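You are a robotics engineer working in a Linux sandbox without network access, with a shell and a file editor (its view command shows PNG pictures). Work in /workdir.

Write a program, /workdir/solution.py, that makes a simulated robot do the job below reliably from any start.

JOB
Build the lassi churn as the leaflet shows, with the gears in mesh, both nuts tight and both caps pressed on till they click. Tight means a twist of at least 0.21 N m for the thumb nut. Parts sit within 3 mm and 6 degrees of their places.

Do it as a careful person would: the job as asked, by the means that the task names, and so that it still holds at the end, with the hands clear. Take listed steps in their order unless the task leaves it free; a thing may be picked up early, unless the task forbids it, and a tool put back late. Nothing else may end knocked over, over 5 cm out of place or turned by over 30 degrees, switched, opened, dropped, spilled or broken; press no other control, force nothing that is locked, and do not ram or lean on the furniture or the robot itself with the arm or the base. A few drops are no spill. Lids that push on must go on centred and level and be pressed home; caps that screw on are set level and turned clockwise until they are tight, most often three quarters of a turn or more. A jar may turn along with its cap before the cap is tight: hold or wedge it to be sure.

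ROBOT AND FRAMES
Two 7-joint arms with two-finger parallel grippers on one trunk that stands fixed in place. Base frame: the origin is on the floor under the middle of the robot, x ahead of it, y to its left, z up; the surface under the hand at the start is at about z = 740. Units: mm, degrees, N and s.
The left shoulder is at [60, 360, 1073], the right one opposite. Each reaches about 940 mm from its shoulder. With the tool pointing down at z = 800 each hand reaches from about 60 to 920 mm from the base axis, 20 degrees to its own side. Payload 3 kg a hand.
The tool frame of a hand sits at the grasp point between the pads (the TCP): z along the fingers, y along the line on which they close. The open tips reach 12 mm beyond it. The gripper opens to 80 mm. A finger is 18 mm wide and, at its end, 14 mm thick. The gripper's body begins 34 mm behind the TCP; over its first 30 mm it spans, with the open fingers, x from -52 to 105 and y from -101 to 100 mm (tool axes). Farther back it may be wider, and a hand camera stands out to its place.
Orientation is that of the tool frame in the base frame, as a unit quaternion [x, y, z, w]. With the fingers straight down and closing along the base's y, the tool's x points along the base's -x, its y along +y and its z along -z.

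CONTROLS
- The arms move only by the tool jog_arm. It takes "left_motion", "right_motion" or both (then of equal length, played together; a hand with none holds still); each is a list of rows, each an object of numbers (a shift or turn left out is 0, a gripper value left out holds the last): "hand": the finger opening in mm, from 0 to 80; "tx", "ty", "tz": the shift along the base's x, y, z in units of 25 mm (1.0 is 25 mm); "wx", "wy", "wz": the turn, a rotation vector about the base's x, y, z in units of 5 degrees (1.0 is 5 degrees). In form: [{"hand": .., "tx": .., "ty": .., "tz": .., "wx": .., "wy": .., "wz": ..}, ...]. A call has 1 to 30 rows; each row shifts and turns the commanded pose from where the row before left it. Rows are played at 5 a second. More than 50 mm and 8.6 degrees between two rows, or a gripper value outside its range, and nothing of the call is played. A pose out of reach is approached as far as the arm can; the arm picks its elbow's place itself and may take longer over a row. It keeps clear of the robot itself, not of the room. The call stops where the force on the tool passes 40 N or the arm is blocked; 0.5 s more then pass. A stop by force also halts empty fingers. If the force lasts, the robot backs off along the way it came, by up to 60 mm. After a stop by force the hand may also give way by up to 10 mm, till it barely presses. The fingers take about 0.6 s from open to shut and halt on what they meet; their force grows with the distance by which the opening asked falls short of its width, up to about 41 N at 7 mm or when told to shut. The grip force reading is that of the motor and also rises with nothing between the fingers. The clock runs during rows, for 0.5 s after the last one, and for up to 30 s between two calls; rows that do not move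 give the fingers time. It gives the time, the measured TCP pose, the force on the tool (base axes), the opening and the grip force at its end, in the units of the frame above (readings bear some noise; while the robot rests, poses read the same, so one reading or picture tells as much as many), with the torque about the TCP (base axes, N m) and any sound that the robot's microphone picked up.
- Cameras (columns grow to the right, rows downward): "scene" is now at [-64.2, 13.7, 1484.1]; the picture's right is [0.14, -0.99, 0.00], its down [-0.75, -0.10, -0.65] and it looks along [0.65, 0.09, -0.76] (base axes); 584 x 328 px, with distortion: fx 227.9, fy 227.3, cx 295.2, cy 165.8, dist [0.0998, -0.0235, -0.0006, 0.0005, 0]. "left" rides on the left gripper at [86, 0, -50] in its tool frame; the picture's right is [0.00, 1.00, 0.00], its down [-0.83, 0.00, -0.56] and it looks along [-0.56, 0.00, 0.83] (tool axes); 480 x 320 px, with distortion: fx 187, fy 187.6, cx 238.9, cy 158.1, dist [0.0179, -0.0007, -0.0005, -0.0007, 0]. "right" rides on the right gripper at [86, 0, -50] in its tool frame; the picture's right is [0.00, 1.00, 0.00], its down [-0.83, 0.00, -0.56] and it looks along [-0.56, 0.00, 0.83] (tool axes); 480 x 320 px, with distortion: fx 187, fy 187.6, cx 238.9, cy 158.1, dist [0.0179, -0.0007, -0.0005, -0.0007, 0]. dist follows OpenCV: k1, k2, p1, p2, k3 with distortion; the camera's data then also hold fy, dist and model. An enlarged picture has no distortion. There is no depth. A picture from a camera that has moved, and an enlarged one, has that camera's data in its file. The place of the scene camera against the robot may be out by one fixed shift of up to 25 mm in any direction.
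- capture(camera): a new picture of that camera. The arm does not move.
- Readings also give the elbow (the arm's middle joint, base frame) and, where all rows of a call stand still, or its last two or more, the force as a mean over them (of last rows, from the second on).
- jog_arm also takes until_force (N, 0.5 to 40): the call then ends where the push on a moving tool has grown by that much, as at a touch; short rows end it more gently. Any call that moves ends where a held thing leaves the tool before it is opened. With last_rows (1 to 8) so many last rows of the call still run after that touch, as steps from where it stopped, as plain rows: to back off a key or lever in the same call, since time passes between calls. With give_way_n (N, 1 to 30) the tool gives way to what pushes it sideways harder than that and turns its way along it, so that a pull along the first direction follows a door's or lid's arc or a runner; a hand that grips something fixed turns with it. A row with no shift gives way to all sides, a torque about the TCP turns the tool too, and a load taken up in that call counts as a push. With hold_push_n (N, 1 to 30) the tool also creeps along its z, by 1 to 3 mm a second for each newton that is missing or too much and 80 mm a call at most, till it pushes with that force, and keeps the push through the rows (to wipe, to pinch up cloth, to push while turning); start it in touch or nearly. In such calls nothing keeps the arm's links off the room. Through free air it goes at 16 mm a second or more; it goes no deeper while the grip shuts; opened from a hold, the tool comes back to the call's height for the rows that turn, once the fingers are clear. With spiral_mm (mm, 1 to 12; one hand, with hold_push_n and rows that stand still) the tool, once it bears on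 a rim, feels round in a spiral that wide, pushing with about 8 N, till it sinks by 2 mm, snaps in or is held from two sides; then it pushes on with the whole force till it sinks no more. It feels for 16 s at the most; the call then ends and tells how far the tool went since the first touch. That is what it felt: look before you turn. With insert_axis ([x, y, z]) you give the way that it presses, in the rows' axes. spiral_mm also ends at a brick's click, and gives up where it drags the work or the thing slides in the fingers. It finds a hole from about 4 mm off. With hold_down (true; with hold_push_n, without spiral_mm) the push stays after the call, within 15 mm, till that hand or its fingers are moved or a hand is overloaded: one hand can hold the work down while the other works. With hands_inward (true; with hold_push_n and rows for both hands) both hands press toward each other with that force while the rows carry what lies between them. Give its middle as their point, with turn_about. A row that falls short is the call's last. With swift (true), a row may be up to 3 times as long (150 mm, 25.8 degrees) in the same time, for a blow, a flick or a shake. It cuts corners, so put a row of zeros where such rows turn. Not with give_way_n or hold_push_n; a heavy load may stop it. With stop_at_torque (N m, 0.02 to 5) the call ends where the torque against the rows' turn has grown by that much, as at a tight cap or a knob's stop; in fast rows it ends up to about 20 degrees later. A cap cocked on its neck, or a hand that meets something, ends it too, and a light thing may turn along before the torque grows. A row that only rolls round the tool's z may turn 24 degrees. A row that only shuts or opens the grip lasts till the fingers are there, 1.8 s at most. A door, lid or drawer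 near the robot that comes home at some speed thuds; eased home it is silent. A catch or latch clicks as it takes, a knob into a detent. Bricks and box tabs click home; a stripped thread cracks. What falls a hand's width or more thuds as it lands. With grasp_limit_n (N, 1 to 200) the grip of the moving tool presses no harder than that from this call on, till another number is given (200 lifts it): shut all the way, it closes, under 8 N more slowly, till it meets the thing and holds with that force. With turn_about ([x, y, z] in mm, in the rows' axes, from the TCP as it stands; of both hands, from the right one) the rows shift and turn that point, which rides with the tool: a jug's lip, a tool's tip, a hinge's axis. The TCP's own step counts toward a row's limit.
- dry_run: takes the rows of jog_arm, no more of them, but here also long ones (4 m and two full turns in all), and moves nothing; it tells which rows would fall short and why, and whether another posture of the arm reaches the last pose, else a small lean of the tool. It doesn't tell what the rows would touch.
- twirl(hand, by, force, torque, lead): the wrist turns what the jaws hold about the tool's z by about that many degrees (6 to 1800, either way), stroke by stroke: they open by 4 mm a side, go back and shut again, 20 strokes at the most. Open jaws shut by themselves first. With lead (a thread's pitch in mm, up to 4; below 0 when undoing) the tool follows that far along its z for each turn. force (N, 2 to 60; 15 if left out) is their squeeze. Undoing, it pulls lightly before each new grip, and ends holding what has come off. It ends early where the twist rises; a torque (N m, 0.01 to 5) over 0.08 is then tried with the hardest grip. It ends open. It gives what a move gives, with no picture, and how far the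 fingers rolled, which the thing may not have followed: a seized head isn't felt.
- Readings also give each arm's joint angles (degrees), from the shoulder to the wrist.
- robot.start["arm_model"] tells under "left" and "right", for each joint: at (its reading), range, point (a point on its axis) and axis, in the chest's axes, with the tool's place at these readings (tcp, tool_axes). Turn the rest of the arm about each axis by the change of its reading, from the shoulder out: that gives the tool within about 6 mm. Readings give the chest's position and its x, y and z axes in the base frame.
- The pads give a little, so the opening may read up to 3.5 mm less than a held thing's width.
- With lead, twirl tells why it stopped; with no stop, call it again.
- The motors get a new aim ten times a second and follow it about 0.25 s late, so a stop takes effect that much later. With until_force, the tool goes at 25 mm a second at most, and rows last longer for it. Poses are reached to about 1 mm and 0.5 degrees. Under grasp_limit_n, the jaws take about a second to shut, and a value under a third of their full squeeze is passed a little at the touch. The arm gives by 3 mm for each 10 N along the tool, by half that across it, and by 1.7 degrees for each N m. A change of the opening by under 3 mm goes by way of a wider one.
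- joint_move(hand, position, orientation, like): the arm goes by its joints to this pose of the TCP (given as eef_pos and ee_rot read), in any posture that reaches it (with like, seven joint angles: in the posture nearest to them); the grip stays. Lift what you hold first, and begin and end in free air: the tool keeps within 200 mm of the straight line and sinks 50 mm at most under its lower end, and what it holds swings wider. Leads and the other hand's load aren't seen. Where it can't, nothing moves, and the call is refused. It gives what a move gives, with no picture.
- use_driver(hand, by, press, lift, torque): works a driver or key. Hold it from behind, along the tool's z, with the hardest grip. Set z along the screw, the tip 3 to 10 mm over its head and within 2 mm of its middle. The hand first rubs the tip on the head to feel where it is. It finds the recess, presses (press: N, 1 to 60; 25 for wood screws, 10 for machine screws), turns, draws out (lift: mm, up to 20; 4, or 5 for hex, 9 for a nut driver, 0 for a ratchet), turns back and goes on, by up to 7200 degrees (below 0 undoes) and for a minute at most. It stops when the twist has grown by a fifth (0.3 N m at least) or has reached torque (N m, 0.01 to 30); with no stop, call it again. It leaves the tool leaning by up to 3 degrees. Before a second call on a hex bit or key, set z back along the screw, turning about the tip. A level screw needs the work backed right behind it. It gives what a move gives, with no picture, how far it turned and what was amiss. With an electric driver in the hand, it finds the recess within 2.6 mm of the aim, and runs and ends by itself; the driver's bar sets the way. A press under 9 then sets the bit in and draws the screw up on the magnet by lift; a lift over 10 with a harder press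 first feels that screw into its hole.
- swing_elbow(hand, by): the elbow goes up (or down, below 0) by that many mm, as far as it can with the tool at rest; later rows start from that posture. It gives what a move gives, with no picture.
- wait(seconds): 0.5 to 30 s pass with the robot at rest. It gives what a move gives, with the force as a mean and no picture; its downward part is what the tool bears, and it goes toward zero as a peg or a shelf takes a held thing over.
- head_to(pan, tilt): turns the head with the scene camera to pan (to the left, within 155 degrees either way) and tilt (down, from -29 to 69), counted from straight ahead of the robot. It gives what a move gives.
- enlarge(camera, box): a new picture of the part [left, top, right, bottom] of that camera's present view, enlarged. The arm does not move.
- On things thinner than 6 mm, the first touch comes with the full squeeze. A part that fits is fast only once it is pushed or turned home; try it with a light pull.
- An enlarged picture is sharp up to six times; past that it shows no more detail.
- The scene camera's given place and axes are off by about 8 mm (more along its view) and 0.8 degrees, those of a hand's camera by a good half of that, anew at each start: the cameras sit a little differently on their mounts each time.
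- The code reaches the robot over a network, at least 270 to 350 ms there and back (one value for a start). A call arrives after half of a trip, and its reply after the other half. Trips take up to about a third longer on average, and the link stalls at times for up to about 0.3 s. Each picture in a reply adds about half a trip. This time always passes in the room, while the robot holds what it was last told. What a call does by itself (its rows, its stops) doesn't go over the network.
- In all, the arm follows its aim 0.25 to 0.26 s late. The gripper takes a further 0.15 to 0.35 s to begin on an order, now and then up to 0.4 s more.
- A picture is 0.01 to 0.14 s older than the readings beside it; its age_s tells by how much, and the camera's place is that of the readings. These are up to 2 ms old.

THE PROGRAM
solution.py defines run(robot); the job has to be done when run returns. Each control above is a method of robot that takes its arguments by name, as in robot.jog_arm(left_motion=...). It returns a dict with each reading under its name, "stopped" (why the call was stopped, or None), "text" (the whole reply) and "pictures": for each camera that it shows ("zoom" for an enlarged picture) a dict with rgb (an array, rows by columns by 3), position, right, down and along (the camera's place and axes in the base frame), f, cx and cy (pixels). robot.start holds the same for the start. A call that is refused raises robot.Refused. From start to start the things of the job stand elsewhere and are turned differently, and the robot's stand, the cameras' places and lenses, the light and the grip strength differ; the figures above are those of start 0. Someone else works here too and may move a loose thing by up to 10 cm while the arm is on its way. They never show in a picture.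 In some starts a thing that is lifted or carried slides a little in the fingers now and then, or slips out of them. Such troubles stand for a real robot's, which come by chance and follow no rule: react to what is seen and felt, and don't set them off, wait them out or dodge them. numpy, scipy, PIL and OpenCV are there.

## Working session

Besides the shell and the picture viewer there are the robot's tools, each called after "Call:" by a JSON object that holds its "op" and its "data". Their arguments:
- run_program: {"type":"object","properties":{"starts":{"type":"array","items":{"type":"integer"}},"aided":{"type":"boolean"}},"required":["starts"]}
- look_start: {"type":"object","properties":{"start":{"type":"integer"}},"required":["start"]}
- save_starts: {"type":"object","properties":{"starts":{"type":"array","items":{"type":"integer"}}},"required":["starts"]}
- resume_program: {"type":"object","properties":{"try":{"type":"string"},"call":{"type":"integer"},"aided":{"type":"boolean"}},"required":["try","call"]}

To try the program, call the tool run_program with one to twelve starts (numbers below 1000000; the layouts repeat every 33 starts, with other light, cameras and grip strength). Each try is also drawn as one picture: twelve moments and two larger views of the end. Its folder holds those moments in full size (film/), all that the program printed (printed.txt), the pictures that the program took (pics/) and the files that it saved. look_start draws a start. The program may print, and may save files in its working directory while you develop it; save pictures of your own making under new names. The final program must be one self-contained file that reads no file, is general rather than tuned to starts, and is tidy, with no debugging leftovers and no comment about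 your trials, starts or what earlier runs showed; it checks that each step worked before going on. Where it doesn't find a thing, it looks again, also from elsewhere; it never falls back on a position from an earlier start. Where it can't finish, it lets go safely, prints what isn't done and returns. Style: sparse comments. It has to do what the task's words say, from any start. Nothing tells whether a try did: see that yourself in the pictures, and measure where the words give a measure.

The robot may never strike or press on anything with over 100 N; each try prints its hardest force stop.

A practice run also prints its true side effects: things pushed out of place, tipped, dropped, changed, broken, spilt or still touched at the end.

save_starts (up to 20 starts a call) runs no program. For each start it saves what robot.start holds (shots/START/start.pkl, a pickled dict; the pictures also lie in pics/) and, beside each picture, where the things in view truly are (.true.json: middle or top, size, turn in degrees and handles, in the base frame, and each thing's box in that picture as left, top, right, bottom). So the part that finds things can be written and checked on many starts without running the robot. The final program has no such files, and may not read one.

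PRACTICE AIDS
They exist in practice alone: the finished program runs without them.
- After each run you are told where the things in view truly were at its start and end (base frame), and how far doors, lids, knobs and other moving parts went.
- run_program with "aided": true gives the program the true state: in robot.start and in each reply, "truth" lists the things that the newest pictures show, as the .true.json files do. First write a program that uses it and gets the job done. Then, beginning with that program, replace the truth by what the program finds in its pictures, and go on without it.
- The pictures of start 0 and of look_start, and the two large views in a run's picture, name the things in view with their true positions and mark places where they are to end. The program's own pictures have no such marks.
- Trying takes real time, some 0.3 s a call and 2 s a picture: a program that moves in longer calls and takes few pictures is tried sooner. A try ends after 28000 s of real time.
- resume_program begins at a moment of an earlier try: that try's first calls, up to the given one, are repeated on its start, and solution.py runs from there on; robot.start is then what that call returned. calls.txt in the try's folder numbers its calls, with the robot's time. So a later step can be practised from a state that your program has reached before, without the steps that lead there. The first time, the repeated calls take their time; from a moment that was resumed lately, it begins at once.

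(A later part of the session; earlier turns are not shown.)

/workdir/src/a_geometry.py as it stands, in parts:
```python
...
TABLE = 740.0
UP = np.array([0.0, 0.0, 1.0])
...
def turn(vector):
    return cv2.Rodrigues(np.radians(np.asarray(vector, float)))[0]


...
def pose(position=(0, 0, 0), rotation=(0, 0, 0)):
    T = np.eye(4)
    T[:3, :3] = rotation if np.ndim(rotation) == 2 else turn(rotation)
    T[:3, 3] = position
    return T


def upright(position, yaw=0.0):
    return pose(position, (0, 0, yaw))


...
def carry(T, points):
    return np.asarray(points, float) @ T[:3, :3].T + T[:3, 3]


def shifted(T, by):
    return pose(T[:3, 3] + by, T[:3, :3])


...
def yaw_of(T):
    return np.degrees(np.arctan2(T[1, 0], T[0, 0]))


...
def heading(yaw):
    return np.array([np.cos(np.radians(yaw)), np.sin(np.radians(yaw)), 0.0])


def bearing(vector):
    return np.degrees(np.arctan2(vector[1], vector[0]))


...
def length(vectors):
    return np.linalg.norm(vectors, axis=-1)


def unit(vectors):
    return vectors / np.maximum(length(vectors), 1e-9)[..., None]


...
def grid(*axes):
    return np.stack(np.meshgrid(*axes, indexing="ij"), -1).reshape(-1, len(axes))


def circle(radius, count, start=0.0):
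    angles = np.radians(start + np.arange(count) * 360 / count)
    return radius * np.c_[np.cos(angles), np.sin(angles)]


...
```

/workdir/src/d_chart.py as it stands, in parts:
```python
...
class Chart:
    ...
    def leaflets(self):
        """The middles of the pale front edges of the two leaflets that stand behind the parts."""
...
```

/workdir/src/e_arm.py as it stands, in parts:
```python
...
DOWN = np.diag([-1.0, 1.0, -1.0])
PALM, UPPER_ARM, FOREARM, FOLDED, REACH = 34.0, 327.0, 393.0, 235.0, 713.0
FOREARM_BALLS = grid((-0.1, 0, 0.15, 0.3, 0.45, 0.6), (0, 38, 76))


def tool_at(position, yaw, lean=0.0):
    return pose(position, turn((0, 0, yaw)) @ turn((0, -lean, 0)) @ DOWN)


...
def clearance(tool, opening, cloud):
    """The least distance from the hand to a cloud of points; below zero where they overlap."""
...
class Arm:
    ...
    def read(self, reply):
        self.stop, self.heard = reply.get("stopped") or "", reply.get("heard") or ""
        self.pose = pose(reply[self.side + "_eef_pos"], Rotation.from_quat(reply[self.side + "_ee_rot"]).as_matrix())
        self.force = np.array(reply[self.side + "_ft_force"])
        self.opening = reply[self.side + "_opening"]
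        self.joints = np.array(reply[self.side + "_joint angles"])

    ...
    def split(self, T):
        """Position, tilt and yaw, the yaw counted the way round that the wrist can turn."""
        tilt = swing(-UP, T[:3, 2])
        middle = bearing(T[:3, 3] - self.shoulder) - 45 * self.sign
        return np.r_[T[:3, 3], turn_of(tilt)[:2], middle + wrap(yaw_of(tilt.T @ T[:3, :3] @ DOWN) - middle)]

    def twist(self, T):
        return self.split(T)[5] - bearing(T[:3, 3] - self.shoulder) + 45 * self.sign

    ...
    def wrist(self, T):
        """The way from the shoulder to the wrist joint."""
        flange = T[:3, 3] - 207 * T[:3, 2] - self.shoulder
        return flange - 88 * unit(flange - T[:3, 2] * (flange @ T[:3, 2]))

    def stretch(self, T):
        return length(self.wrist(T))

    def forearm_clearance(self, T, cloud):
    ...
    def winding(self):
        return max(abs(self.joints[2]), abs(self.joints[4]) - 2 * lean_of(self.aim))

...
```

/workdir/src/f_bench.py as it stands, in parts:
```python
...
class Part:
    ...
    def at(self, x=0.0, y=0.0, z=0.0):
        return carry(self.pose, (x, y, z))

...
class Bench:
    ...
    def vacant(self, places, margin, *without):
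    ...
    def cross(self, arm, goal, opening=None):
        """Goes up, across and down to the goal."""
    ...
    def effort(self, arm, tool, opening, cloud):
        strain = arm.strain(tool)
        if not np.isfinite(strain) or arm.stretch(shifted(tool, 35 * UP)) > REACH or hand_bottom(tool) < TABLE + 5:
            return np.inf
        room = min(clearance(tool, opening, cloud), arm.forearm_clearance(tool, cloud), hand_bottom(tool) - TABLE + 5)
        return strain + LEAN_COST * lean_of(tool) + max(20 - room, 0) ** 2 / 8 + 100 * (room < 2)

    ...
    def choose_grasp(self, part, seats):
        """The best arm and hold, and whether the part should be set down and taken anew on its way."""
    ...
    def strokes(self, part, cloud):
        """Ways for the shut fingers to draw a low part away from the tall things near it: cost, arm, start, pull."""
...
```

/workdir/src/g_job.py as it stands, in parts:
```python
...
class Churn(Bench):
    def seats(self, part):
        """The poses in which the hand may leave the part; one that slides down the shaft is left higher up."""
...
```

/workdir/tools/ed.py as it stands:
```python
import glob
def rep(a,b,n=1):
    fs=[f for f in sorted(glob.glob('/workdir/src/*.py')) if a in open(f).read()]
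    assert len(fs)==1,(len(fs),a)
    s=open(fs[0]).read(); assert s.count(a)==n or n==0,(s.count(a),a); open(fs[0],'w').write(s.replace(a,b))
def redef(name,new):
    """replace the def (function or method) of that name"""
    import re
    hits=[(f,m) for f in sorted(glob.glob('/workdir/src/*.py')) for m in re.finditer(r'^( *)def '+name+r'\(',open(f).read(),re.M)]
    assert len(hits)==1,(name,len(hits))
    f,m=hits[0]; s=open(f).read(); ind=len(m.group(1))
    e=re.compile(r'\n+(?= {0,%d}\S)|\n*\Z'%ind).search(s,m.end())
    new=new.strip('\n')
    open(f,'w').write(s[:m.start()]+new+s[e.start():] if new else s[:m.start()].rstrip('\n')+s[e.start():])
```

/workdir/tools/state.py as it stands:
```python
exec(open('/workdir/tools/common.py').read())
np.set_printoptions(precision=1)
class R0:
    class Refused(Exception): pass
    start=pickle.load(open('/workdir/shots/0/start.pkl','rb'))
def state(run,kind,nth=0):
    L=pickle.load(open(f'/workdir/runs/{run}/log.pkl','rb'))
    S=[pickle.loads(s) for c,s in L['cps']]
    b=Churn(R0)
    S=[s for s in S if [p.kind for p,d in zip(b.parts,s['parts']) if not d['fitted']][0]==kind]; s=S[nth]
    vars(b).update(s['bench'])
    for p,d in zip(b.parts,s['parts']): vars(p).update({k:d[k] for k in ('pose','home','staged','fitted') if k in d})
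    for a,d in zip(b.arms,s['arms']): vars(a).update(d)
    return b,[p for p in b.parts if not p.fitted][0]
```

```bash
cd /workdir && cat tools/hard.py | head -40; grep -l -i 'blocked' runs/*/notes.txt | head -20; grep -h -i 'blocked' runs/*/notes.txt | cut -c1-220 | head -20; cat tools/joints.py | head -30; python3 -c "
import pickle; s=pickle.load(open('/workdir/shots/0/start.pkl','rb')); print(s['arm_model']['left'])"
```

```text
exec(open('/workdir/tools/mock.py').read().split('for n in [int')[0])
for a in sys.argv[1:]:
    n,kind=a.split(':'); n=int(n); r=R(n); b=r.b=Churn(r); P,b.leaflets=LAY[n]
    for p,(T,y) in zip(b.parts,P): p.pose=upright(T[:3,3],y)
    b.holder=b.shaft.pose; part=b.part(kind.replace('_',' '))
    for p in b.parts[1:b.parts.index(part)]: p.pose=b.base.pose@pose((p.offset,0,p.level))
    cloud=b.cloud(part.at(),part); O=[]; print(a,part.at(),yaw_of(part.pose),b.leaflets)
    for arm in b.arms:
        for h in part.holds:
            t=part.pose@h.tool
            if arm.stretch(t)<716:
                c=(clearance(t,h.width+22,cloud),arm.forearm_clearance(t,cloud),hand_bottom(t)-TABLE)
                O.append((min(c),arm.side,h.width,h.family[1],round(arm.split(t)[5]),'tw',round(arm.twist(t)),'st',round(arm.stretch(t)),np.array(c),round(b.effort(arm,t,h.width+22,cloud),0)))
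    O.sort(key=lambda o:-o[0])
    for o in O[:7]: print('  ',*o[1:])
import pickle,sys,numpy as np
L=pickle.load(open(f'/workdir/runs/{sys.argv[1]}/log.pkl','rb')); s=sys.argv[2]; a,b=int(sys.argv[3]),int(sys.argv[4]); last=None
for c,n,kw,r in L['replies']:
    if a<=c<=b and s+'_eef_pos' in r:
        q=np.array(r[s+'_joint angles'])
        if last is None or abs(q-last).max()>(float(sys.argv[5]) if len(sys.argv)>5 else 15): print(c,n[:5],np.round(r[s+'_eef_pos']).astype(int),np.round(q).astype(int),np.round(r[s+'_elbow']).astype(int)); last=q
{'at': [21.58, -9.9, 5.74, 128.45, 1.12, 61.4, 26.69], 'range': [[-164.0, 164.0], [-99.0, 99.0], [-164.0, 164.0], [6.0, 174.0], [-164.0, 164.0], [-33.0, 179.0], [-209.0, 119.0]], 'point': [[60.0, 360.0, 0.0], [60.0, 360.0, 0.0], [9.5, 380.0, 311.3], [81.6, 342.6, 325.4], [417.4, 171.9, 214.0], [417.4, 171.9, 214.0], [496.0, 132.3, 107.0]], 'axis': [[0.0, 0.0, -1.0], [0.3678, 0.9299, 0.0], [0.1598, -0.0632, -0.9851], [0.4576, 0.889, 0.0172], [-0.7844, 0.3945, 0.4786], [0.4494, 0.8933, 0.0001], [-0.0001, 0.0, 1.0]], 'slides': [False, False, False, False, False, False, False], 'tcp': [496.0, 132.3, 7.0], 'tool_axes': [[-1.0, 0.0002, -0.0001], [0.0002, 1.0, 0.0], [0.0001, 0.0, -1.0]]}
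```

```bash
cd /workdir && grep -n -B1 -A8 'def forearm_clearance' bak/src_2100/e_arm.py | head -30; for d in runs/0*_start*; do if grep -q forearm_clearance $d/solution.py 2>/dev/null; then echo $d $(grep -A9 'def forearm_clearance' $d/solution.py | grep 'return'); fi; done | awk '{r=substr($1,6,3); if(r!=l){print; l=r}}' | cut -c1-160; cat tools/mklay.py
```

```text
73-
74:    def forearm_clearance(self, T, cloud):
75-        wrist = self.wrist(T)
76-        ahead, left = unit(wrist), heading(bearing(wrist) + 90)
77-        along = (wrist @ wrist + UPPER_ARM ** 2 - FOREARM ** 2) / (2 * length(wrist))
78-        elbow = along * ahead + np.sqrt(max(UPPER_ARM ** 2 - along ** 2, 0)) * unit(UP - ahead * ahead[2])
79-        share, inward = FOREARM_BALLS.T[..., None]
80-        balls = self.shoulder + wrist + share * (elbow - wrist) - inward * (1 - share) * self.sign * left
81-        cloud = cloud[cloud[:, 2] > balls[:, 2].min() - 100]
82-        return length(cloud - balls[:, None]).min(initial=100) - 66
runs/015_start1 return length(cloud - balls[:, None]).min(initial=100) - 66
runs/016_start10 return length(cloud - balls[:, None]).min(initial=100) - 66
runs/017_start0 return length(cloud - balls[:, None]).min(initial=100) - 66
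runs/018_start0 return length(cloud - balls[:, None]).min(initial=100) - 66
runs/019_start1 return length(cloud - balls[:, None]).min(initial=100) - 66
runs/021_start10 return length(cloud - balls[:, None]).min(initial=100) - 66
runs/022_start14 return length(cloud - balls[:, None]).min(initial=100) - 66
runs/023_start35 return length(cloud - balls[:, None]).min(initial=100) - 66
runs/024_start20 return length(cloud - balls[:, None]).min(initial=100) - 66
exec(open('/workdir/tools/common.py').read())
from truth import truth
out={}
for d,vs,tr in surveys():
    s=int(d.split('start')[-1]); b=Bench.__new__(Bench); b.parts=[Part(*e) for e in PLAN]; b.shaft=b.part('shaft'); b.leaflets=[]
    b.chart_parts(Chart(vs)); T=truth(s); P=[]
    for p in b.parts:
        t=min(T,key=lambda t:length(np.array(t['centre'][:2])-p.at()[:2])); ok=NAMES.get(t['name'])==p.kind
        P.append((p.pose,t['yaw'] if ok and p.kind in KEYED else yaw_of(p.pose)))
        if not ok and 'cap' not in p.kind: print(s,p.kind,'?')
    out[s]=(P,b.leaflets); print(s,[t['foot_top_z'][0] for t in T][:1],end=' ')
pickle.dump(out,open('/workdir/view/layouts.pkl','wb'))
```

```bash
cd /workdir && ls runs | tr '\n' ' ' | cut -c1-1500; echo; grep -h 'stop:' runs/01[0-9]*/notes.txt runs/02*/notes.txt | sed 's/^\[[^]]*\] *//; s/short.*//; s/[0-9.]\+/#/g' | sort | uniq -c | sort -rn | cut -c1-200 | head -20; grep 'MOVED base' runs/*/notes.txt | cut -c1-150 | head
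```

```text
002_start1 003_start0 004_start0 006_start0 007_start0 008_start0 008_start11 008_start18 008_start5 009_start1 009_start10 009_start12 009_start13 009_start14 009_start2 009_start3 009_start4 009_start6 009_start7 009_start8 009_start9 010_start0 011_start0 012_start0 013_start0 014_start0 015_start1 015_start5 015_start8 015_start9 016_start10 016_start11 016_start13 016_start14 016_start18 016_start42 016_start5 016_start8 017_start0 017_start12 017_start15 017_start2 017_start3 017_start4 017_start6 017_start7 018_start0 018_start1 019_start1 019_start10 019_start11 019_start12 019_start14 019_start16 019_start42 019_start8 020_start12 021_start10 021_start12 021_start8 022_start14 022_start17 022_start19 022_start2 022_start3 022_start4 022_start6 022_start7 023_start35 023_start36 023_start39 023_start40 023_start45 023_start47 023_start50 023_start52 024_start20 024_start21 024_start22 024_start23 024_start24 024_start25 024_start26 024_start27 

     73 stop:  
     18 stop: stopped in row # (right hand): the held thing left the tool; the commanded pose is now the measured one 
     17 stop: stopped in row # (right hand): the torque grew by the amount asked; the commanded pose is now the measured one 
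     13 stop: stopped in row # (left hand): the held thing left the tool; the commanded pose is now the measured one 
      3 stop: stopped in row # (right hand): the force on the tool passed its limit at # N (the readings are from after the stop); the commanded pose is now the measured one 
      1 stop: stopped in row # (left hand): the torque grew by the amount asked; the commanded pose is now the measured one 
      1 stop: stopped in row # (left hand): the force on the tool passed its limit at # N (the readings are from after the stop); the commanded pose is now the measured one 
      1 stop: stopped in row # (left hand): the force on the tool changed by as much as was asked; the commanded pose now lies on the row's line, as far along as the tool got 
runs/022_start4/notes.txt:[369 734s] MOVED base [584. 118. 821.] [584. 111. 821.] -88.0 0
```

```bash
cd /workdir && cat > tools/fk.py <<'E'
exec(open('/workdir/tools/state.py').read())
AM=R0.start['arm_model']
def fk(side,q):
    m=AM[side]; P=np.array(m['point'])+[0,0,1073]; A=np.array(m['axis']); T=np.eye(4); out=[]
    for i in range(7):
        out.append((carry(T,P[i]),T[:3,:3]@A[i]))
        T=T@pose(P[i])@pose(rotation=A[i]*(q[i]-m['at'][i]))@pose(-P[i])
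    return out,carry(T,np.add(m['tcp'],[0,0,1073]))
E
cat > /tmp/a.py <<'E'
exec(open('/workdir/tools/fk.py').read())
res=[]
for d in sorted(glob.glob('runs/0*_start*')):
    try: L=pickle.load(open(d+'/log.pkl','rb')); cps=[(c,pickle.loads(s)) for c,s in L['cps']]
    except Exception: continue
    if not cps or not L.get('replies'): continue
    b=Churn(R0); best=(99,)
    for c,n,kw,r in L['replies']:
        s=[s for cc,s in cps if cc<c]
        if not s or 'left_joint angles' not in r: continue
        P=s[-1]['parts']
        if len(P)!=len(b.parts): continue
        cl=np.concatenate([carry(e['pose'],p.shape.cloud) for p,e in zip(b.parts[:12],P) if e.get('fitted') and e['pose'] is not None]+[np.zeros((0,3))]); cl=cl[cl[:,2]>870]
        if not len(cl): continue
        for a in b.arms:
            J,t=fk(a.side,r[a.side+'_joint angles']); w=J[5][0]; back=J[4][1]*np.sign(J[4][1]@(J[3][0]-w)); ax=J[5][1]; ax=ax*np.sign(-a.sign*ax@heading(bearing(w-a.shoulder)+90))
            if length((w-cl[0])[:2])>350: continue
            a.read(r)
            B=grid((0,40,80,130,190,250),(0,40,80.)); B[:,1]*=1-B[:,0]/400
            d1=length(cl-(w+B@[back,ax])[:,None]).min(); d2=length(cl-(w+B@[back,-ax])[:,None]).min()
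            res.append((round(d1),round(d2),round(a.forearm_clearance(a.pose,cl)),d[5:],c,a.side,round(length(t-a.pose[:3,3])),round(length(w-a.shoulder-a.wrist(a.pose))),a.force,a.split(a.pose),(a.stop or '')[:60]))
for k in (0,1):
    seen=set()
    for r in sorted(res,key=lambda r:r[k]):
        if (r[3],r[4]//12) in seen: continue
        seen.add((r[3],r[4]//12)); print(*r)
        if len(seen)>9: break
    print()
E
python3 /tmp/a.py
```

```text
71 107 5 016_start18 98 left 1 1 [-0.2  0.2 -0.5] [755.   56.8 755.4   2.1   5.6 -20.1] 
77 95 12 016_start5 192 left 1 2 [-0.6  0.5 -0.2] [835.6 178.  773.6  -3.1  -4.8 -33.3] 
77 87 13 019_start1 278 right 1 5 [ 0.3  0.8 -0.4] [684.7 106.1 756.5   0.    0.   80.9] 
77 131 10 023_start50 423 right 1 0 [-0.2 -0.3 -0.4] [797.    4.2 756.    4.1 -11.3  20.2] 
78 95 11 016_start5 191 left 1 2 [-0.8  0.2  1. ] [835.5 177.9 773.2  -3.1  -4.8 -33.3] 
79 83 11 019_start1 240 right 0 4 [-0.2 -0.2 -0.7] [683.5 104.8 756.4   0.2  -0.   80.8] 
80 83 12 015_start1 197 right 1 3 [-0.7  0.  -0.1] [683.8 105.7 756.7   0.2  -0.   81. ] 
81 116 17 013_start0 205 left 1 5 [-0.8  0.2  0.6] [713.9  37.7 754.8  -0.3  -0.2 -96.3] 
81 131 12 016_start5 387 right 1 7 [-0.4 -0.7  0.1] [787.9 -87.  755.7   4.5   4.  129.7] 
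81 134 22 019_start16 498 right 1 2 [0.5 0.  0.5] [ 718.6 -220.7  755.2   -5.2    3.    59.8] 

96 49 27 023_start50 276 right 1 5 [0.6 1.2 0.2] [465.2 249.2 845.8  33.6  31.4 133.2] stopped in row 17 (right hand): the force on the tool change
107 58 32 023_start40 496 left 0 8 [-0.4 -0.1  0.3] [ 443.9   73.1  765.2    0.1    0.1 -110.3] 
107 66 34 023_start47 425 left 1 15 [ 0.   0.6 -0.6] [588.8 -83.7 756.4   0.1   0.2 -80. ] 
119 68 34 024_start25 229 left 0 29 [ 0.2  0.  -0.5] [ 371.2  -70.1  755.3    0.3   -0.  -100.3] 
83 69 19 023_start52 424 left 1 4 [-1.  -0.1  0.4] [ 598.    17.1  755.5    4.6    3.7 -228.5] 
124 78 34 023_start50 274 right 0 6 [-0.7  0.2 -0.5] [464.6 248.9 882.3  33.6  31.4 133.2] 
92 79 16 024_start21 262 left 1 9 [ 0.2 -0.6 -0.3] [729.  132.7 773.9  -0.1  -0.1 -15.5] 
82 82 17 024_start20 197 left 1 4 [-0.5 -0.6  1. ] [736.7  40.  772.8   0.3  -0.  -65.6] 
80 83 12 015_start1 197 right 1 3 [-0.7  0.  -0.1] [683.8 105.7 756.7   0.2  -0.   81. ] 
79 83 11 019_start1 240 right 0 4 [-0.2 -0.2 -0.7] [683.5 104.8 756.4   0.2  -0.   80.8] 
```

```bash
cd /workdir && cat > /tmp/a.py <<'E'
exec(open('/workdir/tools/fk.py').read())
s=R0.start; p=s['pictures']['scene']; Z=3
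im=cv2.resize(p['rgb'][...,::-1],None,fx=Z,fy=Z,interpolation=cv2.INTER_CUBIC)
K=np.array([[p['f'],0,p['cx']],[0,p.get('fy',p['f']),p['cy']],[0,0,1]]); Rm=np.array([p['right'],p['down'],p['along']])
def proj(P): return cv2.projectPoints((P-p['position'])@Rm.T,np.zeros(3),np.zeros(3),K,np.array(p['dist'],float))[0][:,0]*Z+Z/2-.5
for side,sg in (('left',1),('right',-1)):
    J,t=fk(side,s[side+'_joint angles']); w=J[5][0]; back=J[4][1]*np.sign(J[4][1]@(J[3][0]-w)); ax=J[5][1]; ax=ax*np.sign(-sg*ax[1])
    B=grid((0,100,200),(0,80.)); B[:,1]*=1-B[:,0]/400
    for c in w+B@[back,ax]:
        v=unit(c-p['position']); e1=unit(np.cross(v,UP)); e2=np.cross(v,e1)
        cv2.polylines(im,[proj(c+circle(52,40)@[e1,e2]).astype(np.int32)],True,(0,255,0),1)
cv2.imwrite('view/a.png',im[:620,150:1600])
E
python3 /tmp/a.py
```

```text
(no output)
```

View /workdir/view/a.png

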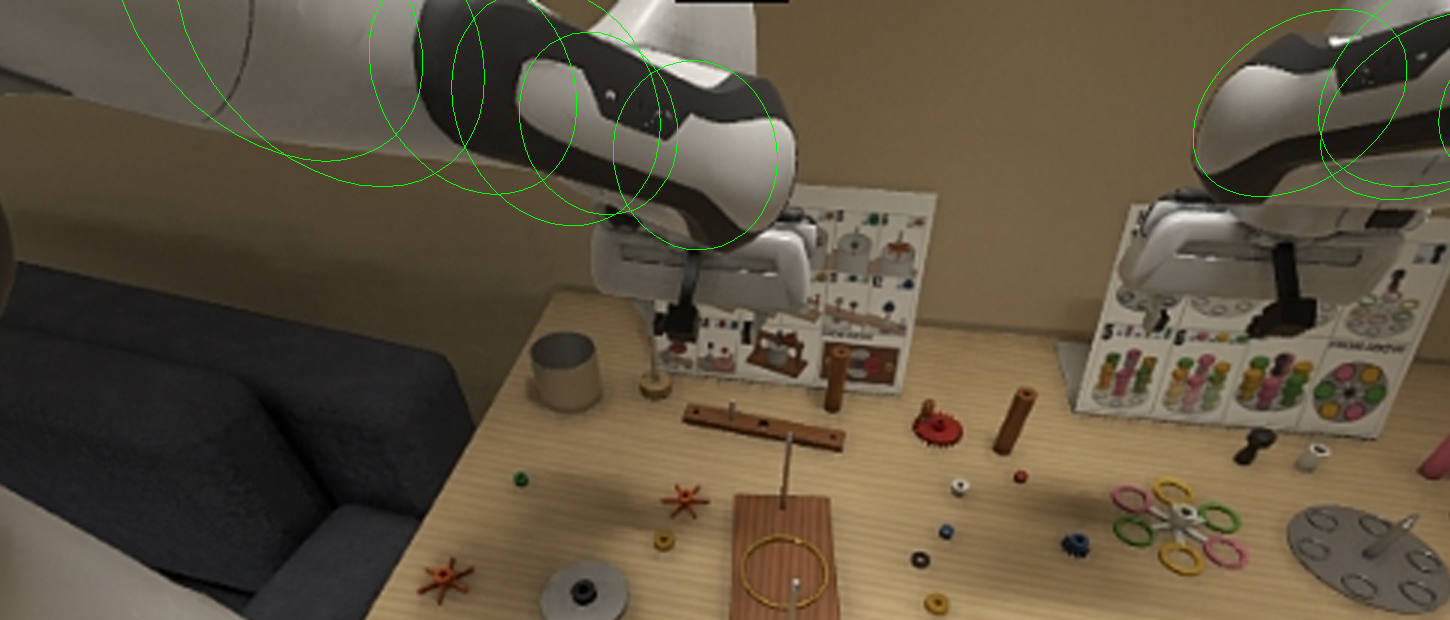

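```bash
cd /workdir && python3 - <<'E'
exec(open('tools/ed.py').read())
rep('''FOREARM_BALLS = grid((-0.1, 0, 0.15, 0.3, 0.45, 0.6), (0, 38, 76))
''','''# The forearm as balls: how far each lies back from the wrist joint, and how far toward the chest's middle.
FOREARM_BALLS = np.array([(back, inward * (1 - back / 500)) for back in range(0, 251, 36) for inward in (0, 28, 56, 84)])
''')
redef('forearm_clearance','''
    def forearm_clearance(self, T, cloud):
        wrist, span = self.wrist(T), self.stretch(T)
        bend = np.arccos(min((span ** 2 + FOREARM ** 2 - UPPER_ARM ** 2) / (2 * span * FOREARM), 1))
        back = turn((np.degrees(bend) + 12) * heading(bearing(wrist) + 90)) @ unit(-wrist)
        inward = self.sign * unit(np.cross(back, T[:3, 2]))
        balls = self.shoulder + wrist + FOREARM_BALLS @ [back, inward]
        cloud = cloud[cloud[:, 2] > balls[:, 2].min() - 90]
        return length(cloud - balls[:, None]).min(initial=90) - 56
''')
E
cat > /tmp/a.py <<'E'
exec(open('/workdir/tools/fk.py').read())
res=[]
for d in sorted(glob.glob('runs/02[34]_start*')):
    L=pickle.load(open(d+'/log.pkl','rb')); b=Churn(R0)
    for c,n,kw,r in L['replies'][::3]:
        if 'left_joint angles' not in r: continue
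        for a in b.arms:
            a.read(r); T=a.pose
            if T[2,3]>800: continue
            J,t=fk(a.side,r[a.side+'_joint angles']); w=J[5][0]; bk=J[4][1]*np.sign(J[4][1]@(J[3][0]-w)); ax=J[5][1]; ax=ax*np.sign(-a.sign*ax@heading(bearing(w-a.shoulder)+90))
            wrist, span = a.wrist(T), a.stretch(T)
            bend = np.arccos(min((span ** 2 + FOREARM ** 2 - UPPER_ARM ** 2) / (2 * span * FOREARM), 1))
            back = turn((np.degrees(bend) + 12) * heading(bearing(wrist) + 90)) @ unit(-wrist)
            inward = a.sign * unit(np.cross(back, T[:3, 2]))
            e=(a.shoulder+wrist+FOREARM_BALLS@[back,inward])-(w+FOREARM_BALLS@[bk,ax])
            res.append((span,length(e[0]),length(e[3]),e[3,2],length(e[15]),e[15,2],e[12,2]))
res=np.array(res)
for lo,hi in ((0,500),(500,650),(650,720)):
    m=(res[:,0]>lo)&(res[:,0]<hi); print(lo,m.sum()); print(np.percentile(res[m,1:],[0,5,50,95,100],axis=0))
E
python3 /tmp/a.py
```

```text
0 151
[[  0.4   0.3 -39.5   0.2 -33.7 -46.1]
 [  1.2   2.3  -2.    2.6  -1.4  -1.6]
 [  9.3  13.4  -0.   14.6   0.1   0.1]
 [ 29.2  53.7   0.6  53.3   1.6   1.1]
 [127.1 173.1   4.6 147.5   4.    3.1]]
500 79
[[  0.3   0.4 -16.5   0.2 -10.3  -7.3]
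 [  0.6   0.9  -0.6   1.   -0.4  -0.5]
 [  6.6   9.4  -0.   12.8   0.2   0.1]
 [ 22.4  37.6   1.9  39.8   3.1   3.2]
 [ 30.4  71.5   4.   65.4  25.2   9.6]]
650 45
[[  0.3   0.7 -28.    0.4 -21.8 -24. ]
 [  1.2   1.2 -19.8   1.3 -14.2  -9.2]
 [  8.5  12.3  -0.3  17.8   0.5   0.8]
 [ 32.2  32.9   1.2  34.2   3.7   4.7]
 [ 45.3  42.9   2.5  39.1   4.9   6.1]]
```

```bash
cd /workdir && python3 - <<'E'
exec(open('tools/ed.py').read())
redef('forearm_clearance','''
    def forearm_clearance(self, T, cloud):
        wrist, span = self.wrist(T), self.stretch(T)
        bend = np.arccos(min((span ** 2 + FOREARM ** 2 - UPPER_ARM ** 2) / (2 * span * FOREARM), 1))
        back = turn((np.degrees(bend) + 12) * heading(bearing(wrist) + 90)) @ unit(-wrist)
        axle = unit(np.cross(back, T[:3, 2]))
        balls = T[:3, 3] - FLANGE_BACK * T[:3, 2] + WRIST_ASIDE * np.cross(T[:3, 2], axle) + FOREARM_BALLS @ [back, self.sign * axle]
        cloud = cloud[cloud[:, 2] > balls[:, 2].min() - 90]
        return length(cloud - balls[:, None]).min(initial=90) - 56
''')
rep('''        flange = T[:3, 3] - 207 * T[:3, 2] - self.shoulder
        return flange - 88 * unit(''','''        flange = T[:3, 3] - HAND * T[:3, 2] - self.shoulder
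        return flange - WRIST * unit(''')
rep('FLANGE_BACK','HAND'); rep('WRIST_ASIDE','WRIST')
rep('''PALM, UPPER_ARM, FOREARM, FOLDED, REACH = 34.0, 327.0, 393.0, 235.0, 713.0
''','''PALM, HAND, WRIST, FOREARM, UPPER_ARM = 34.0, 207.0, 88.0, 393.0, 327.0
FOLDED, REACH = 235.0, 713.0
''')
E
cat > tools/cover.py <<'E'
"""cover.py run kind [yaw] : where a part can be grasped around the churn"""
exec(open('/workdir/tools/state.py').read())
N=[]
def note(*a,**k): N.append(a)
def rk(s,part,cloud): N.append(('rake',min([(999,)]+[(x[0],) for x in s.strokes(part,cloud)])[0]))
Churn.rake=rk
run,kind=sys.argv[1:3]; b,p=state(run,kind.replace('_',' ')); yaw=float(sys.argv[3]) if len(sys.argv)>3 else 0
for q in b.parts:
    if not q.fitted and q is not p: q.pose=None
lx,ly=b.leaflets[0] if b.leaflets[0][1]>b.leaflets[1][1] else b.leaflets[1]
print(run,kind,'leaflet',lx,ly,'base',b.base.at(),round(yaw_of(b.base.pose)))
ys=ly+np.arange(300,-301,-40); print('    ',*[f'{y:5.0f}' for y in ys])
for x in (lx+35,lx-5,lx-30,lx-50,lx-80,lx-120,lx-160,lx-200):
    row=[]
    for y in ys:
        p.pose=upright((x,y,TABLE),yaw); N.clear()
        if not b.vacant(p.cloud()[:,:2],8,p).all() or length((p.cloud()-b.holder[:3,3])[:,:2]).min()<35: row.append('    .'); continue
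        try: b.choose_grasp(p,b.seats(p)); row.append(f'{N[-1][-1]:4.0f}'+N[-1][2][0])
        except Trouble: row.append(' rake' if N[-1][1]<150 else ' XXXX')
    print(round(x),'',*row)
E
export OMP_NUM_THREADS=1; (time python3 tools/cover.py 024_start25 bush; python3 tools/cover.py 024_start24 red_cap) > /tmp/c1 2>&1 & (python3 tools/cover.py 024_start27 bridge 95; python3 tools/cover.py 024_start20 collar) > /tmp/c2 2>&1; wait; cat /tmp/c1 /tmp/c2
```

```text
024_start25 bush leaflet 886.5 61.0 base [561.5  55.6 740. ] -168
       361   321   281   241   201   161   121    81    41     1   -39   -79  -119  -159  -199  -239
922    63l   96l     .     .     .     .     .     .     .     .     .     .     .     .   99r   68r
882    24l   30l     .     .     .     .     .     .     .     .     .     .     .     .   39r   34r
856    16l   16l   19l   20l   23l   41l   69l  XXXX  XXXX   83r   62r   55r   36r   28r   27r   22r
836     9l    9l   10l   11l   15l   21l   52l  XXXX  XXXX   67r   39r   33r   27r   21r   19r   13r
806     3l    4l     .    6l    6l   10l   15l   29l   52l   34r   27r   20r   13r   10r    9r    7r
766     2l    2l     .     .    2l    7l   11l   15l   17l   21r   11r    8r    5r    4r    4r    4r
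726     2l    2l     .    4l    2l    2l   23l   58l   46l   12l    4r    4r    4r    4r    4r    4r
686     2l    2l    2l    2l    2l     .     .     .     .     .    4r    4r    4r    4r    4r    4r

real	1m3.072s
user	1m2.697s
sys	0m0.092s
024_start24 red_cap leaflet 837.0 13.0 base [550.4  10.3 740. ] -88
       313   273   233   193   153   113    73    33    -7   -47   -87  -127  -167  -207  -247  -287
872    36l   59l     .     .     .     .     .     .     .     .     .     .     .     .   57r   42r
832    17l   34l     .     .     .     .     .     .     .     .     .     .     .     .   36r   23r
807    12l   13l   29l   31l   34l   36l   39l   46l   70r   66r   42r   39r   37r   33r   19r   18r
787    10l   10l   10l   12l   14l   17l   20l   27l   56l   42r   24r   21r   19r   16r   15r   15r
757    10l   10l   10l   10l   11l   11l   14l   17l   24r   24r   20r   16r   16r   15r   15r   15r
717    11l   11l   10l   10l   10l   10l   19l   20l   28l   27r   28r   25r   24r   15r   15r   15r
677    12l     .     .   21l   19l   23l   30l   32l   36r   32r   35r   34r   26r   23r   15r   15r
637    10l     .     .   23l   29l   40l   51r   70l   69r   66r     .     .   38r   18r   15r   15r
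024_start27 bridge leaflet 886.5 26.5 base [607.1  27.9 740. ] 88
       326   286   246   206   166   126    86    46     6   -34   -74  -114  -154  -194  -234  -274
922      .     .     .     .     .     .     .     .     .     .     .     .     .     .     .     .
882      .     .     .     .     .     .     .     .     .     .     .     .     .     .     .     .
856      .     .     .     .     .     .     .     .     .     .     .     .     .     .   50r   45r
836    18l   31l   32l   32l   34l   40l   42l   48l   61l   93l   69r   57r   51r   35r   14r   12r
806    25l   25l   27l   27l   28l   30l   32l   36l   41l   50l   51r   44r   37r    8r    7r    6r
766      .     .     .     .     .     .   25l   29l   18r    8r    6r    3r    3r    4r    4r    4r
726      .     .     .     .     .     .   29l   37l   39l   33r   22r   10r    3r    4r    4r    4r
686      .     .     .     .     .     .     .     .     .     .     .     .     .     .     .    4r
024_start20 collar leaflet 837.0 125.5 base [594.5  92.9 740. ] -101
       426   386   346   306   266   226   186   146   106    66    26   -14   -54   -94  -134  -174
872    36l   51l     .     .     .     .     .     .     .     .     .     .     .     .   72r   33r
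832    10l   28l     .     .     .     .     .     .     .     .     .     .     .     .   24r   15r
807     5l   23l     .   32l   26l   26l   27l   30l   32l   37l   79l   52r   32r   20r    8r    6r
787     3l    8l     .     .   21l    4l    6l    8l   10l   14l   32l   23r   14r    7r    4r    2r
757     3l    4l     .     .   16l   10l    8l   13l   11l   17l   14l   19r    5r    2r    0r    0r
717     3l    3l    4l   12l   17l   18l   22l   28l   26l   26l   18l   15r    8r    8r    0r    0r
677     3l    3l    3l   14l   22l     .     .     .     .     .   35l   28r   15r   10r    0r    0r
637     3l    3l    3l    3l   30l     .     .     .     .     .     .     .     .    0r    0r    0r
```

```bash
cd /workdir && cat > /tmp/a.py <<'E'
exec(open('/workdir/tools/state.py').read())
b,p=state('024_start25','bush')
for xy in ((836,81),(836,60),(836,41),(856,60)):
    p.pose=upright((*xy,TABLE)); print(xy)
    cloud=b.cloud(p.at(z=p.height/2),p); out=[]
    for h in p.holds:
        t=p.pose@h.tool
        for a in b.arms:
            if a.stretch(t)<717:
                out.append((round(min(clearance(t,h.opening,cloud),a.forearm_clearance(t,cloud)),1),round(clearance(t,h.opening,cloud),1),round(a.forearm_clearance(t,cloud)),a.side,h.family,h.opening,round(a.stretch(t)),round(a.stretch(shifted(t,35*UP))),round(a.twist(t)),round(b.effort(a,t,h.opening,cloud),0),a.split(t)))
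    out.sort(key=lambda o:-o[0])
    for o in out[:4]: print('  ',*o)
    out=[]
    for yaw,lean,roll in grid(range(-90,91,10),range(-30,31,6),range(-24,25,6)):
        t=tool_at(p.at(z=25),yaw,lean)@pose(rotation=(roll,0,0))
        for a in b.arms:
            if a.stretch(t)<713: out.append((round(min(clearance(t,45,cloud),a.forearm_clearance(t,cloud)),1),a.side,yaw,lean,roll))
    print('   roll',*[max(o for o in out if abs(o[4])==r) for r in (6,12,18)])
E
python3 /tmp/a.py | sed 's/np.[a-z0-9]*//g'
```

```text
(836, 81)
   6.4 12.1 6 left (0, -48, 6, 0) 45 655 645 -165 inf [ 832.1   85.6  766.5  -36.8  -30.9 -230. ]
   6.4 12.1 6 left (0, 48, 6, 0) 45 655 645 15 inf [832.1  85.6 766.5 -36.8 -30.9 -50. ]
   2.6 8.8 3 left (0, -48, 0, 0) 45 660 650 -165 inf [ 836.    81.   766.5  -36.8  -30.9 -230. ]
   2.6 8.8 3 left (0, 48, 0, 0) 45 660 650 15 inf [836.   81.  766.5 -36.8 -30.9 -50. ]
   roll ((7.7), 'left', (-30), (12), (6)) ((13.3), 'left', (-20), (12), (12)) ((20.3), 'left', (0), (6), (18))
(836, 60)
   4.7 12.1 5 right (0, 48, 6, 0) 45 706 696 -23 inf [832.1  55.4 766.5  36.8 -30.9  50. ]
   4.7 12.1 5 right (0, -48, 6, 0) 45 706 696 157 inf [832.1  55.4 766.5  36.8 -30.9 230. ]
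   1.9 5.0 2 left (0, -12, 0, 0) 45 715 710 -154 inf [ 836.    60.   765.9   -7.7   -9.2 -220. ]
   1.9 5.0 2 left (0, 12, 0, 0) 45 715 710 26 inf [836.   60.  765.9  -7.7  -9.2 -40. ]
   roll ((0.7), 'left', (-40), (18), (6)) ((1.7), 'left', (-30), (18), (12)) ((8.6), 'left', (-10), (12), (18))
(836, 41)
   12.1 12.1 25 right (0, 48, 6, 0) 45 697 688 -22 inf [832.1  36.4 766.5  36.8 -30.9  50. ]
   12.1 12.1 25 right (0, -48, 6, 0) 45 697 688 158 inf [832.1  36.4 766.5  36.8 -30.9 230. ]
   9.8 10.9 10 right (0, 42, 6, 0) 45 701 692 -22 inf [832.1  36.4 766.8  32.2 -27.   50. ]
   9.8 10.9 10 right (0, -42, 6, 0) 45 701 692 158 inf [832.1  36.4 766.8  32.2 -27.  230. ]
   roll ((-4.6), 'left', (-50), (24), (6)) ((-0.4), 'left', (-30), (18), (12)) ((-1.3), 'left', (-20), (18), (18))
(856, 60)
   -8.4 -8.4 -5 left (0, -24, 0, 0) 45 711 705 -164 inf [ 856.    60.   766.7  -18.4  -15.4 -230. ]
   -8.4 -8.4 -5 left (0, 24, 0, 0) 45 711 705 16 243.0 [856.   60.  766.7 -18.4 -15.4 -50. ]
   -9.5 -9.5 -8 left (0, -48, 6, 0) 45 675 664 -154 247.0 [ 851.4   63.9  766.5  -30.9  -36.8 -220. ]
   -9.5 -9.5 -8 left (0, 48, 6, 0) 45 675 664 26 inf [851.4  63.9 766.5 -30.9 -36.8 -40. ]
   roll ((-8.3), 'left', (-40), (24), (6)) ((-5.4), 'left', (-30), (24), (12)) ((-3.4), 'left', (-20), (24), (18))
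```

```bash
cd /workdir && tools/n 024_start20 348 16; cat tools/stats.py | head -30; grep -h 'twirl' runs/024*/notes.txt | grep -v reply | sed 's/  */ /g' | cut -c1-175 | head -50
```

```text
[348 996s] fit109 sight collar [ 593.8 -218.9 740. ] 0.0 tilt 0.0 d [1.3 0.6 0. ] 0.87
[348 996s] grasp collar right [ 593.8 -218.9 753.5 0. 0. 30. ] 24 46 (0, 0, 0, 0) 0.3
[350 1000s] fit110 sight collar [ 594.5 -218.3 740.2] 0.0 tilt 0.0 d [0.8 0.5 0.2] 0.8
[352 1005s] gripped collar 0.0 [0.7 0. 0. ]
[353 1006s] TROUBLE the collar is not between the fingers
[354 1010s] grasp collar right [ 594.5 -218.3 753.5 0. 0. 30. ] 24 46 (0, 0, 0, 0) 0.3
[356 1012s] fit111 sight collar [ 594.4 -225.4 740. ] 0.0 tilt 0.0 d [-0.2 -7.1 -0. ] 0.07
[358 1016s] fit112 sight collar [ 601.6 -223.9 740. ] 0.0 tilt 0.0 d [ 7.1 -5.6 -0. ] 0.11
[377 1042s] candidate collar [ 522. -270.5] 1.23
[383 1055s] fit113 attempt [ 526. -274.7 740.7] 7.1 tilt 0.6 d [ 4. -4.2 0.7] 0.89
[383 1055s] fit114 attempt [ 522.1 -270.9 752.1] 16.4 tilt 90.2 d [ 0.1 -4.4 0.3] 0.23
[383 1055s] fit115 attempt [ 524.3 -278.6 752.2] 16.3 tilt 89.6 d [ 2.3 -4.1 0.3] 0.23
[383 1055s] made out collar [ 526.1 -274.7 740.6] 1 [(1, 0.89), (90, 0.23), (90, 0.23)]
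[383 1055s] grasp collar right [ 526. -274.7 753.5 0. 0. 57.1] 24 46 (0, 0, 0, 0) 0.0
[385 1059s] fit116 sight collar [ 526. -274.6 740. ] 7.1 tilt 0.0 d [-0.1 0.1 0. ] 0.91
[385 1059s] grasp collar right [ 526. -274.6 753.5 0. 0. 57.1] 24 46 (0, 0, 0, 0) 0.0
"""stats.py runs...: supports by tag, pecks, pushes"""
import pickle,sys,glob,re,collections,numpy as np
S=collections.defaultdict(list); P=collections.defaultdict(list)
for g in sys.argv[1:]:
  for d in sorted(glob.glob(f'/workdir/runs/{g}')):
    L=pickle.load(open(d+'/log.pkl','rb')); n=d.split('start')[-1]
    for f in L['fits']: S[f['tag']].append(f['s'])
    last=None
    for l in L['notes']:
        m=re.search(r'lowered (\D+ \d+) \[(.*?)\]',l)
        if m:
            dz=float(m.group(2).split()[2])
            if dz>=2: P[m.group(1)].append(f'{n}:{dz:.0f}')
print(' | '.join(f"{k.replace('sight_','')} {np.min(v):.2f}/{np.percentile(v,20):.2f}/{np.median(v):.2f}" for k,v in sorted(S.items()) if np.percentile(v,20)<.72 or min(v)<.6))
for k,v in P.items(): print('held up',k,' '.join(v))
[303 637s] twirl [579.5 -17.4 907.3 -0.5 0.2 -98.1] [-0.4 0.2 -1.1] 41.8 [ 63.4 28.3 -32.2 109.9 19.5 47.7 118.9]
[307 702s] twirl [578.7 -17.6 904.6 -0.5 -0.3 -98.8] [-0.6 0.6 0.2] 41.8 [ 64.5 28.7 -33.2 110.4 20.3 46.9 119.1]
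[311 766s] twirl [577.9 -17.4 903.5 -0.3 -0. -89.6] [0.1 0.2 0. ] 41.7 [ 47.4 25.2 -14.7 111. 8.4 45.1 117.6]
[315 790s] twirl the twist at the wrist rose to the torque asked for [577.7 -17.6 903.2 0.1 -0.1 86.6] [ 1.7 -0.7 -0.1] 41.7 [ 19.1 25.1 15.2 111.3 -9.1 44.7 -47.2]
[334 885s] twirl [613.8 199.6 907.6 0.1 -0.8 -57.5] [-0.4 0.3 0.4] 42.5 [ 49. 57. -6.6 54.5 5.3 68.2 101. ]
[338 949s] twirl [614.7 200. 905. 0.3 -0.3 -58.3] [0.1 0.7 0.2] 42.2 [ 48.8 57.6 -6.5 53.7 5.8 68.4 101.5]
[342 987s] twirl the twist at the wrist rose to the torque asked for [614.6 199.9 903.6 -0.5 -0.1 110.7] [ 0.9 -0.7 0.2] 43.1 [ 36.4 59.7 17.7 51.8 -16.5 70.8 -59.6]
[295 638s] twirl [ 420.5 203.1 907.6 0.9 -0.2 -224.6] [ 0. 0. -0.2] 41.5 [ 60.7 -11.1 -39.3 156.8 -14.7 32.8 -190.2]
[299 706s] twirl [419.6 203. 903.9 0.5 0.3 105.5] [ 0.4 0.3 -0.9] 41.8 [ 87. -18.7 -68.2 155.5 -30.8 36.3 -208.8]
[304 737s] twirl the twist at the wrist rose to the torque asked for [420.3 203.2 903.5 0. 0. -10.2] [ 0.6 0. -0.8] 41.6 [ -0.4 -8.9 25.2 157.2 7.3 31.1 8.1]
[365 917s] twirl [ 639.9 206. 906.6 0. 0.8 -238. ] [-0.2 0.6 -0.2] 41.7 [ -28.4 29.8 46. 114.3 -28.3 48.5 -204.6]
[369 984s] twirl [ 639.8 206.1 904.6 0. 0.5 -238.6] [-0.3 -0.1 0.3] 41.7 [ -27.2 29.2 44.5 114.6 -27.5 47.5 -205.6]
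[373 1022s] twirl the twist at the wrist rose to the torque asked for [639.7 205.6 903.7 -0.1 -0.3 -77.9] [-0.7 0.4 -0.7] 41.7 [ -1.8 22.1 17.3 116.2 -9.6 42.8 -56.6]
[265 598s] twirl [575.3 10.8 908.1 -0.1 0.5 -95.7] [ 0.5 -0.8 -0.6] 42.4 [ 63.3 29.8 -30.3 106.8 19.6 49. 118.9]
[269 664s] twirl [574.7 10.4 905.5 -0.2 0.4 -96.3] [-0.1 0.8 -0.5] 42.2 [ 64.7 30.4 -31.8 106.9 20.7 49. 118.9]
[273 701s] twirl the twist at the wrist rose to the torque asked for [575.6 10.9 903.6 0.2 -0. 63. ] [ 0.2 -0.3 0.8] 42.0 [ 34.9 26.4 0.9 107.9 -0.6 45.7 -26.9]
[305 829s] twirl [573.1 230.4 908.8 -1. 0.3 -52.7] [-0.4 -0.2 0.2] 42.7 [ 52.2 56.8 -5.7 54.4 4.7 69.9 100. ]
[309 894s] twirl [571.5 231.2 904.9 -0.3 0. -53.3] [-0.5 0.3 0.5] 42.2 [ 52.3 56.1 -5.7 56.3 4.9 68. 100.6]
[313 944s] twirl the twist at the wrist rose to the torque asked for [571.4 231.2 904.4 -0.1 -0.1 116.4] [0.4 0.4 0.5] 42.6 [ 38.3 57.4 19.8 56.5 -18. 68.7 -60.4]
[263 568s] twirl [ 569.5 64.2 908. 0.4 -0.3 -228.7] [ 0. -0.1 -0.2] 42.2 [ -8. 24.8 39.7 117.7 -23.1 45. -183. ]
[267 635s] twirl [568.3 64.4 905.3 0.4 0.3 100.9] [-0.3 0.3 0.6] 42.3 [ -17.4 29.6 50. 117.1 -31. 47.7 -208.3]
[272 666s] twirl the twist at the wrist rose to the torque asked for [567.9 64.3 904.6 -0.1 -0.1 -57.6] [ 0.1 -0.4 0.2] 42.5 [ 33.9 19.4 -3.8 119. 2. 41.6 -28.9]
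[291 762s] twirl [ 569.9 284.5 908.9 0.4 0.3 -198.9] [-0.5 -0.3 0.2] 41.5 [ -8.3 9.4 16.6 133.7 -5. 37.7 -186.7]
[295 829s] twirl [ 569.5 284.3 903.7 -0. 0.7 -198.9] [-1.1 -0.9 0.1] 41.6 [ -12.8 10.4 21. 133.7 -5.9 37.5 -186.3]
[299 868s] twirl the twist at the wrist rose to the torque asked for [569.5 284.6 903.4 0. -0.6 -19.5] [0.3 0.3 0.2] 41.7 [ 4. 9.3 4.4 134.7 -1.3 35.4 -10.1]
[278 587s] twirl [ 554.1 -101.6 909.5 0. -0.3 -74.6] [-0.4 0. 0.2] 42.8 [ 28.8 14.6 -1.2 125.6 0.5 39.5 101.9]
[282 653s] twirl [ 554.1 -102.1 903.6 0.7 -0.6 -75.2] [-0.2 0.1 0.3] 41.5 [ 28.7 15. -1.2 126.1 1.3 38.1 101.7]
[286 692s] twirl the twist at the wrist rose to the torque asked for [ 554.4 -101.8 904. 0.4 0.3 102.8] [ 0.3 0. -1.3] 41.6 [ 5.4 16.5 22.2 125.3 -8.9 39.8 -69.1]
[305 789s] twirl [545.5 117.7 907.1 0.2 0.1 -58.6] [ 0.1 0.1 -1.1] 43.0 [ 46.9 33.4 -2.8 95.7 2.3 51. 101.7]
[309 855s] twirl [545.4 117.8 904.7 0.5 -0.1 -79.1] [ 0.2 -0.6 -0.2] 41.6 [ 53.6 33.9 -10.6 95.9 7.9 50.5 118.9]
[313 926s] twirl the twist at the wrist rose to the torque asked for [544.9 118. 903.3 0.4 0.3 115.4] [ 0.1 0.1 -0.4] 41.7 [ 22.9 36.6 25.5 95.3 -18.3 52.2 -60.2]
[239 528s] twirl [ 455.6 32.1 907.4 -0.5 0.1 -236.2] [ 0. -0.6 0.3] 41.7 [ -0.5 11.5 39.6 134.3 -11.4 37.2 -188.6]
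[243 595s] twirl [454.9 33.6 905.9 -0.3 -0. 93.2] [ 0.4 0.7 -0.1] 41.6 [ -22.7 18.8 61.4 133.8 -26. 39.6 -208.9]
[248 627s] twirl the twist at the wrist rose to the torque asked for [ 454.4 33.1 905.1 0. 0. -103.5] [ 0.5 0. -0.2] 41.6 [ 57.1 9.3 -17.3 134.8 4.7 36.4 -67.2]
[268 730s] twirl [669.7 77.7 908.2 -0.2 -0.8 -76.7] [-0.4 0.9 0.8] 41.8 [ 42.8 46.8 -10.1 73. 7.7 60.3 108.8]
[272 797s] twirl [670.3 77.2 904.4 -0.2 -0. -66.9] [ 0.7 -0.2 -0.3] 41.8 [41.4 47.4 -8.3 72.2 6.8 60.9 99.4]
[276 836s] twirl the twist at the wrist rose to the torque asked for [669.9 77.6 905.4 -0.3 -0.2 101.8] [ 0.4 1.1 -0.2] 41.7 [ 22.1 48.9 20. 71.8 -17.3 62.3 -58. ]
[317 661s] twirl [515.5 -56.7 906.8 0. 0. -67.7] [-0.3 -0.3 0.2] 42.1 [ 32.1 13.5 1.6 127.7 -0.6 38.8 101.8]
[321 725s] twirl [515.7 -57.4 904.6 -0.7 -0.2 -68.1] [0.3 0.1 0.3] 41.4 [ 31.7 13.8 2.1 127.5 -1.9 39. 103.2]
[325 764s] twirl the twist at the wrist rose to the torque asked for [514.4 -57.5 905.1 0.4 0.1 101.9] [-0.3 -0.1 0.2] 41.6 [ 9.6 14.8 23.9 127.9 -8.9 38.9 -62.1]
[344 860s] twirl [452.4 153.5 906.5 -0.1 0.6 -73.6] [0.4 0. 0. ] 42.4 [ 67.9 29.2 -16.9 104.2 11.5 48.7 118.8]
[348 925s] twirl [451.7 154.3 904.3 -0.5 -0.1 -73.9] [-0.7 -0.2 -0.4] 42.2 [ 70.4 29.8 -19.4 104.3 12.3 48.3 118.9]
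[352 964s] twirl the twist at the wrist rose to the torque asked for [451.4 153.5 903.8 -0.4 -0.3 111.7] [-0.1 0.1 -0.2] 41.7 [ 36.2 29.4 18.2 104.7 -12.5 48. -51.1]
```

```bash
cd /workdir && cat > /tmp/a.py <<'E'
exec(open('/workdir/tools/fk.py').read())
res=[]
for d in sorted(glob.glob('runs/02[34]_start*')+glob.glob('runs/01[679]_start*')):
    L=pickle.load(open(d+'/log.pkl','rb')); b=Churn(R0)
    for c,n,kw,r in L['replies']:
        if 'left_joint angles' not in r or n!='enlarge': continue
        for a in b.arms:
            a.read(r); T=a.pose
            if T[2,3]>785: continue
            J,t=fk(a.side,r[a.side+'_joint angles']); w=J[5][0]; bk=J[4][1]*np.sign(J[4][1]@(J[3][0]-w)); ax=J[5][1]; ax=ax*np.sign(-a.sign*ax@heading(bearing(w-a.shoulder)+90))
            wrist, span = a.wrist(T), a.stretch(T)
            bend = np.arccos(min((span ** 2 + FOREARM ** 2 - UPPER_ARM ** 2) / (2 * span * FOREARM), 1))
            back = turn((np.degrees(bend) + 12) * heading(bearing(wrist) + 90)) @ unit(-wrist)
            axle = unit(np.cross(back, T[:3, 2]))
            balls = T[:3, 3] - HAND * T[:3, 2] + WRIST * np.cross(T[:3, 2], axle) + FOREARM_BALLS @ [back, a.sign * axle]
            e=balls-(w+FOREARM_BALLS@[bk,ax])
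            res.append((span,a.winding(),length(e[0]),length(e[3]),e[3,2],length(e[15]),e[15,2],e[12,2]))
            if span>690: print(d[5:],c,a.side,round(span),a.split(T)[3:],a.joints[[2,4]],e[3])
res=np.array(res)
for lo,hi in ((0,500),(500,650),(650,720)):
    m=(res[:,0]>lo)&(res[:,0]<hi); print(lo,m.sum()); print(np.percentile(res[m,1:],[0,5,50,95,100],axis=0))
E
python3 /tmp/a.py | tail -52
```

```text
Traceback (most recent call last):
  File "/tmp/a.py", line 21, in <module>
    m=(res[:,0]>lo)&(res[:,0]<hi); print(lo,m.sum()); print(np.percentile(res[m,1:],[0,5,50,95,100],axis=0))
       ~~~^^^^^
IndexError: too many indices for array: array is 1-dimensional, but 2 were indexed
```

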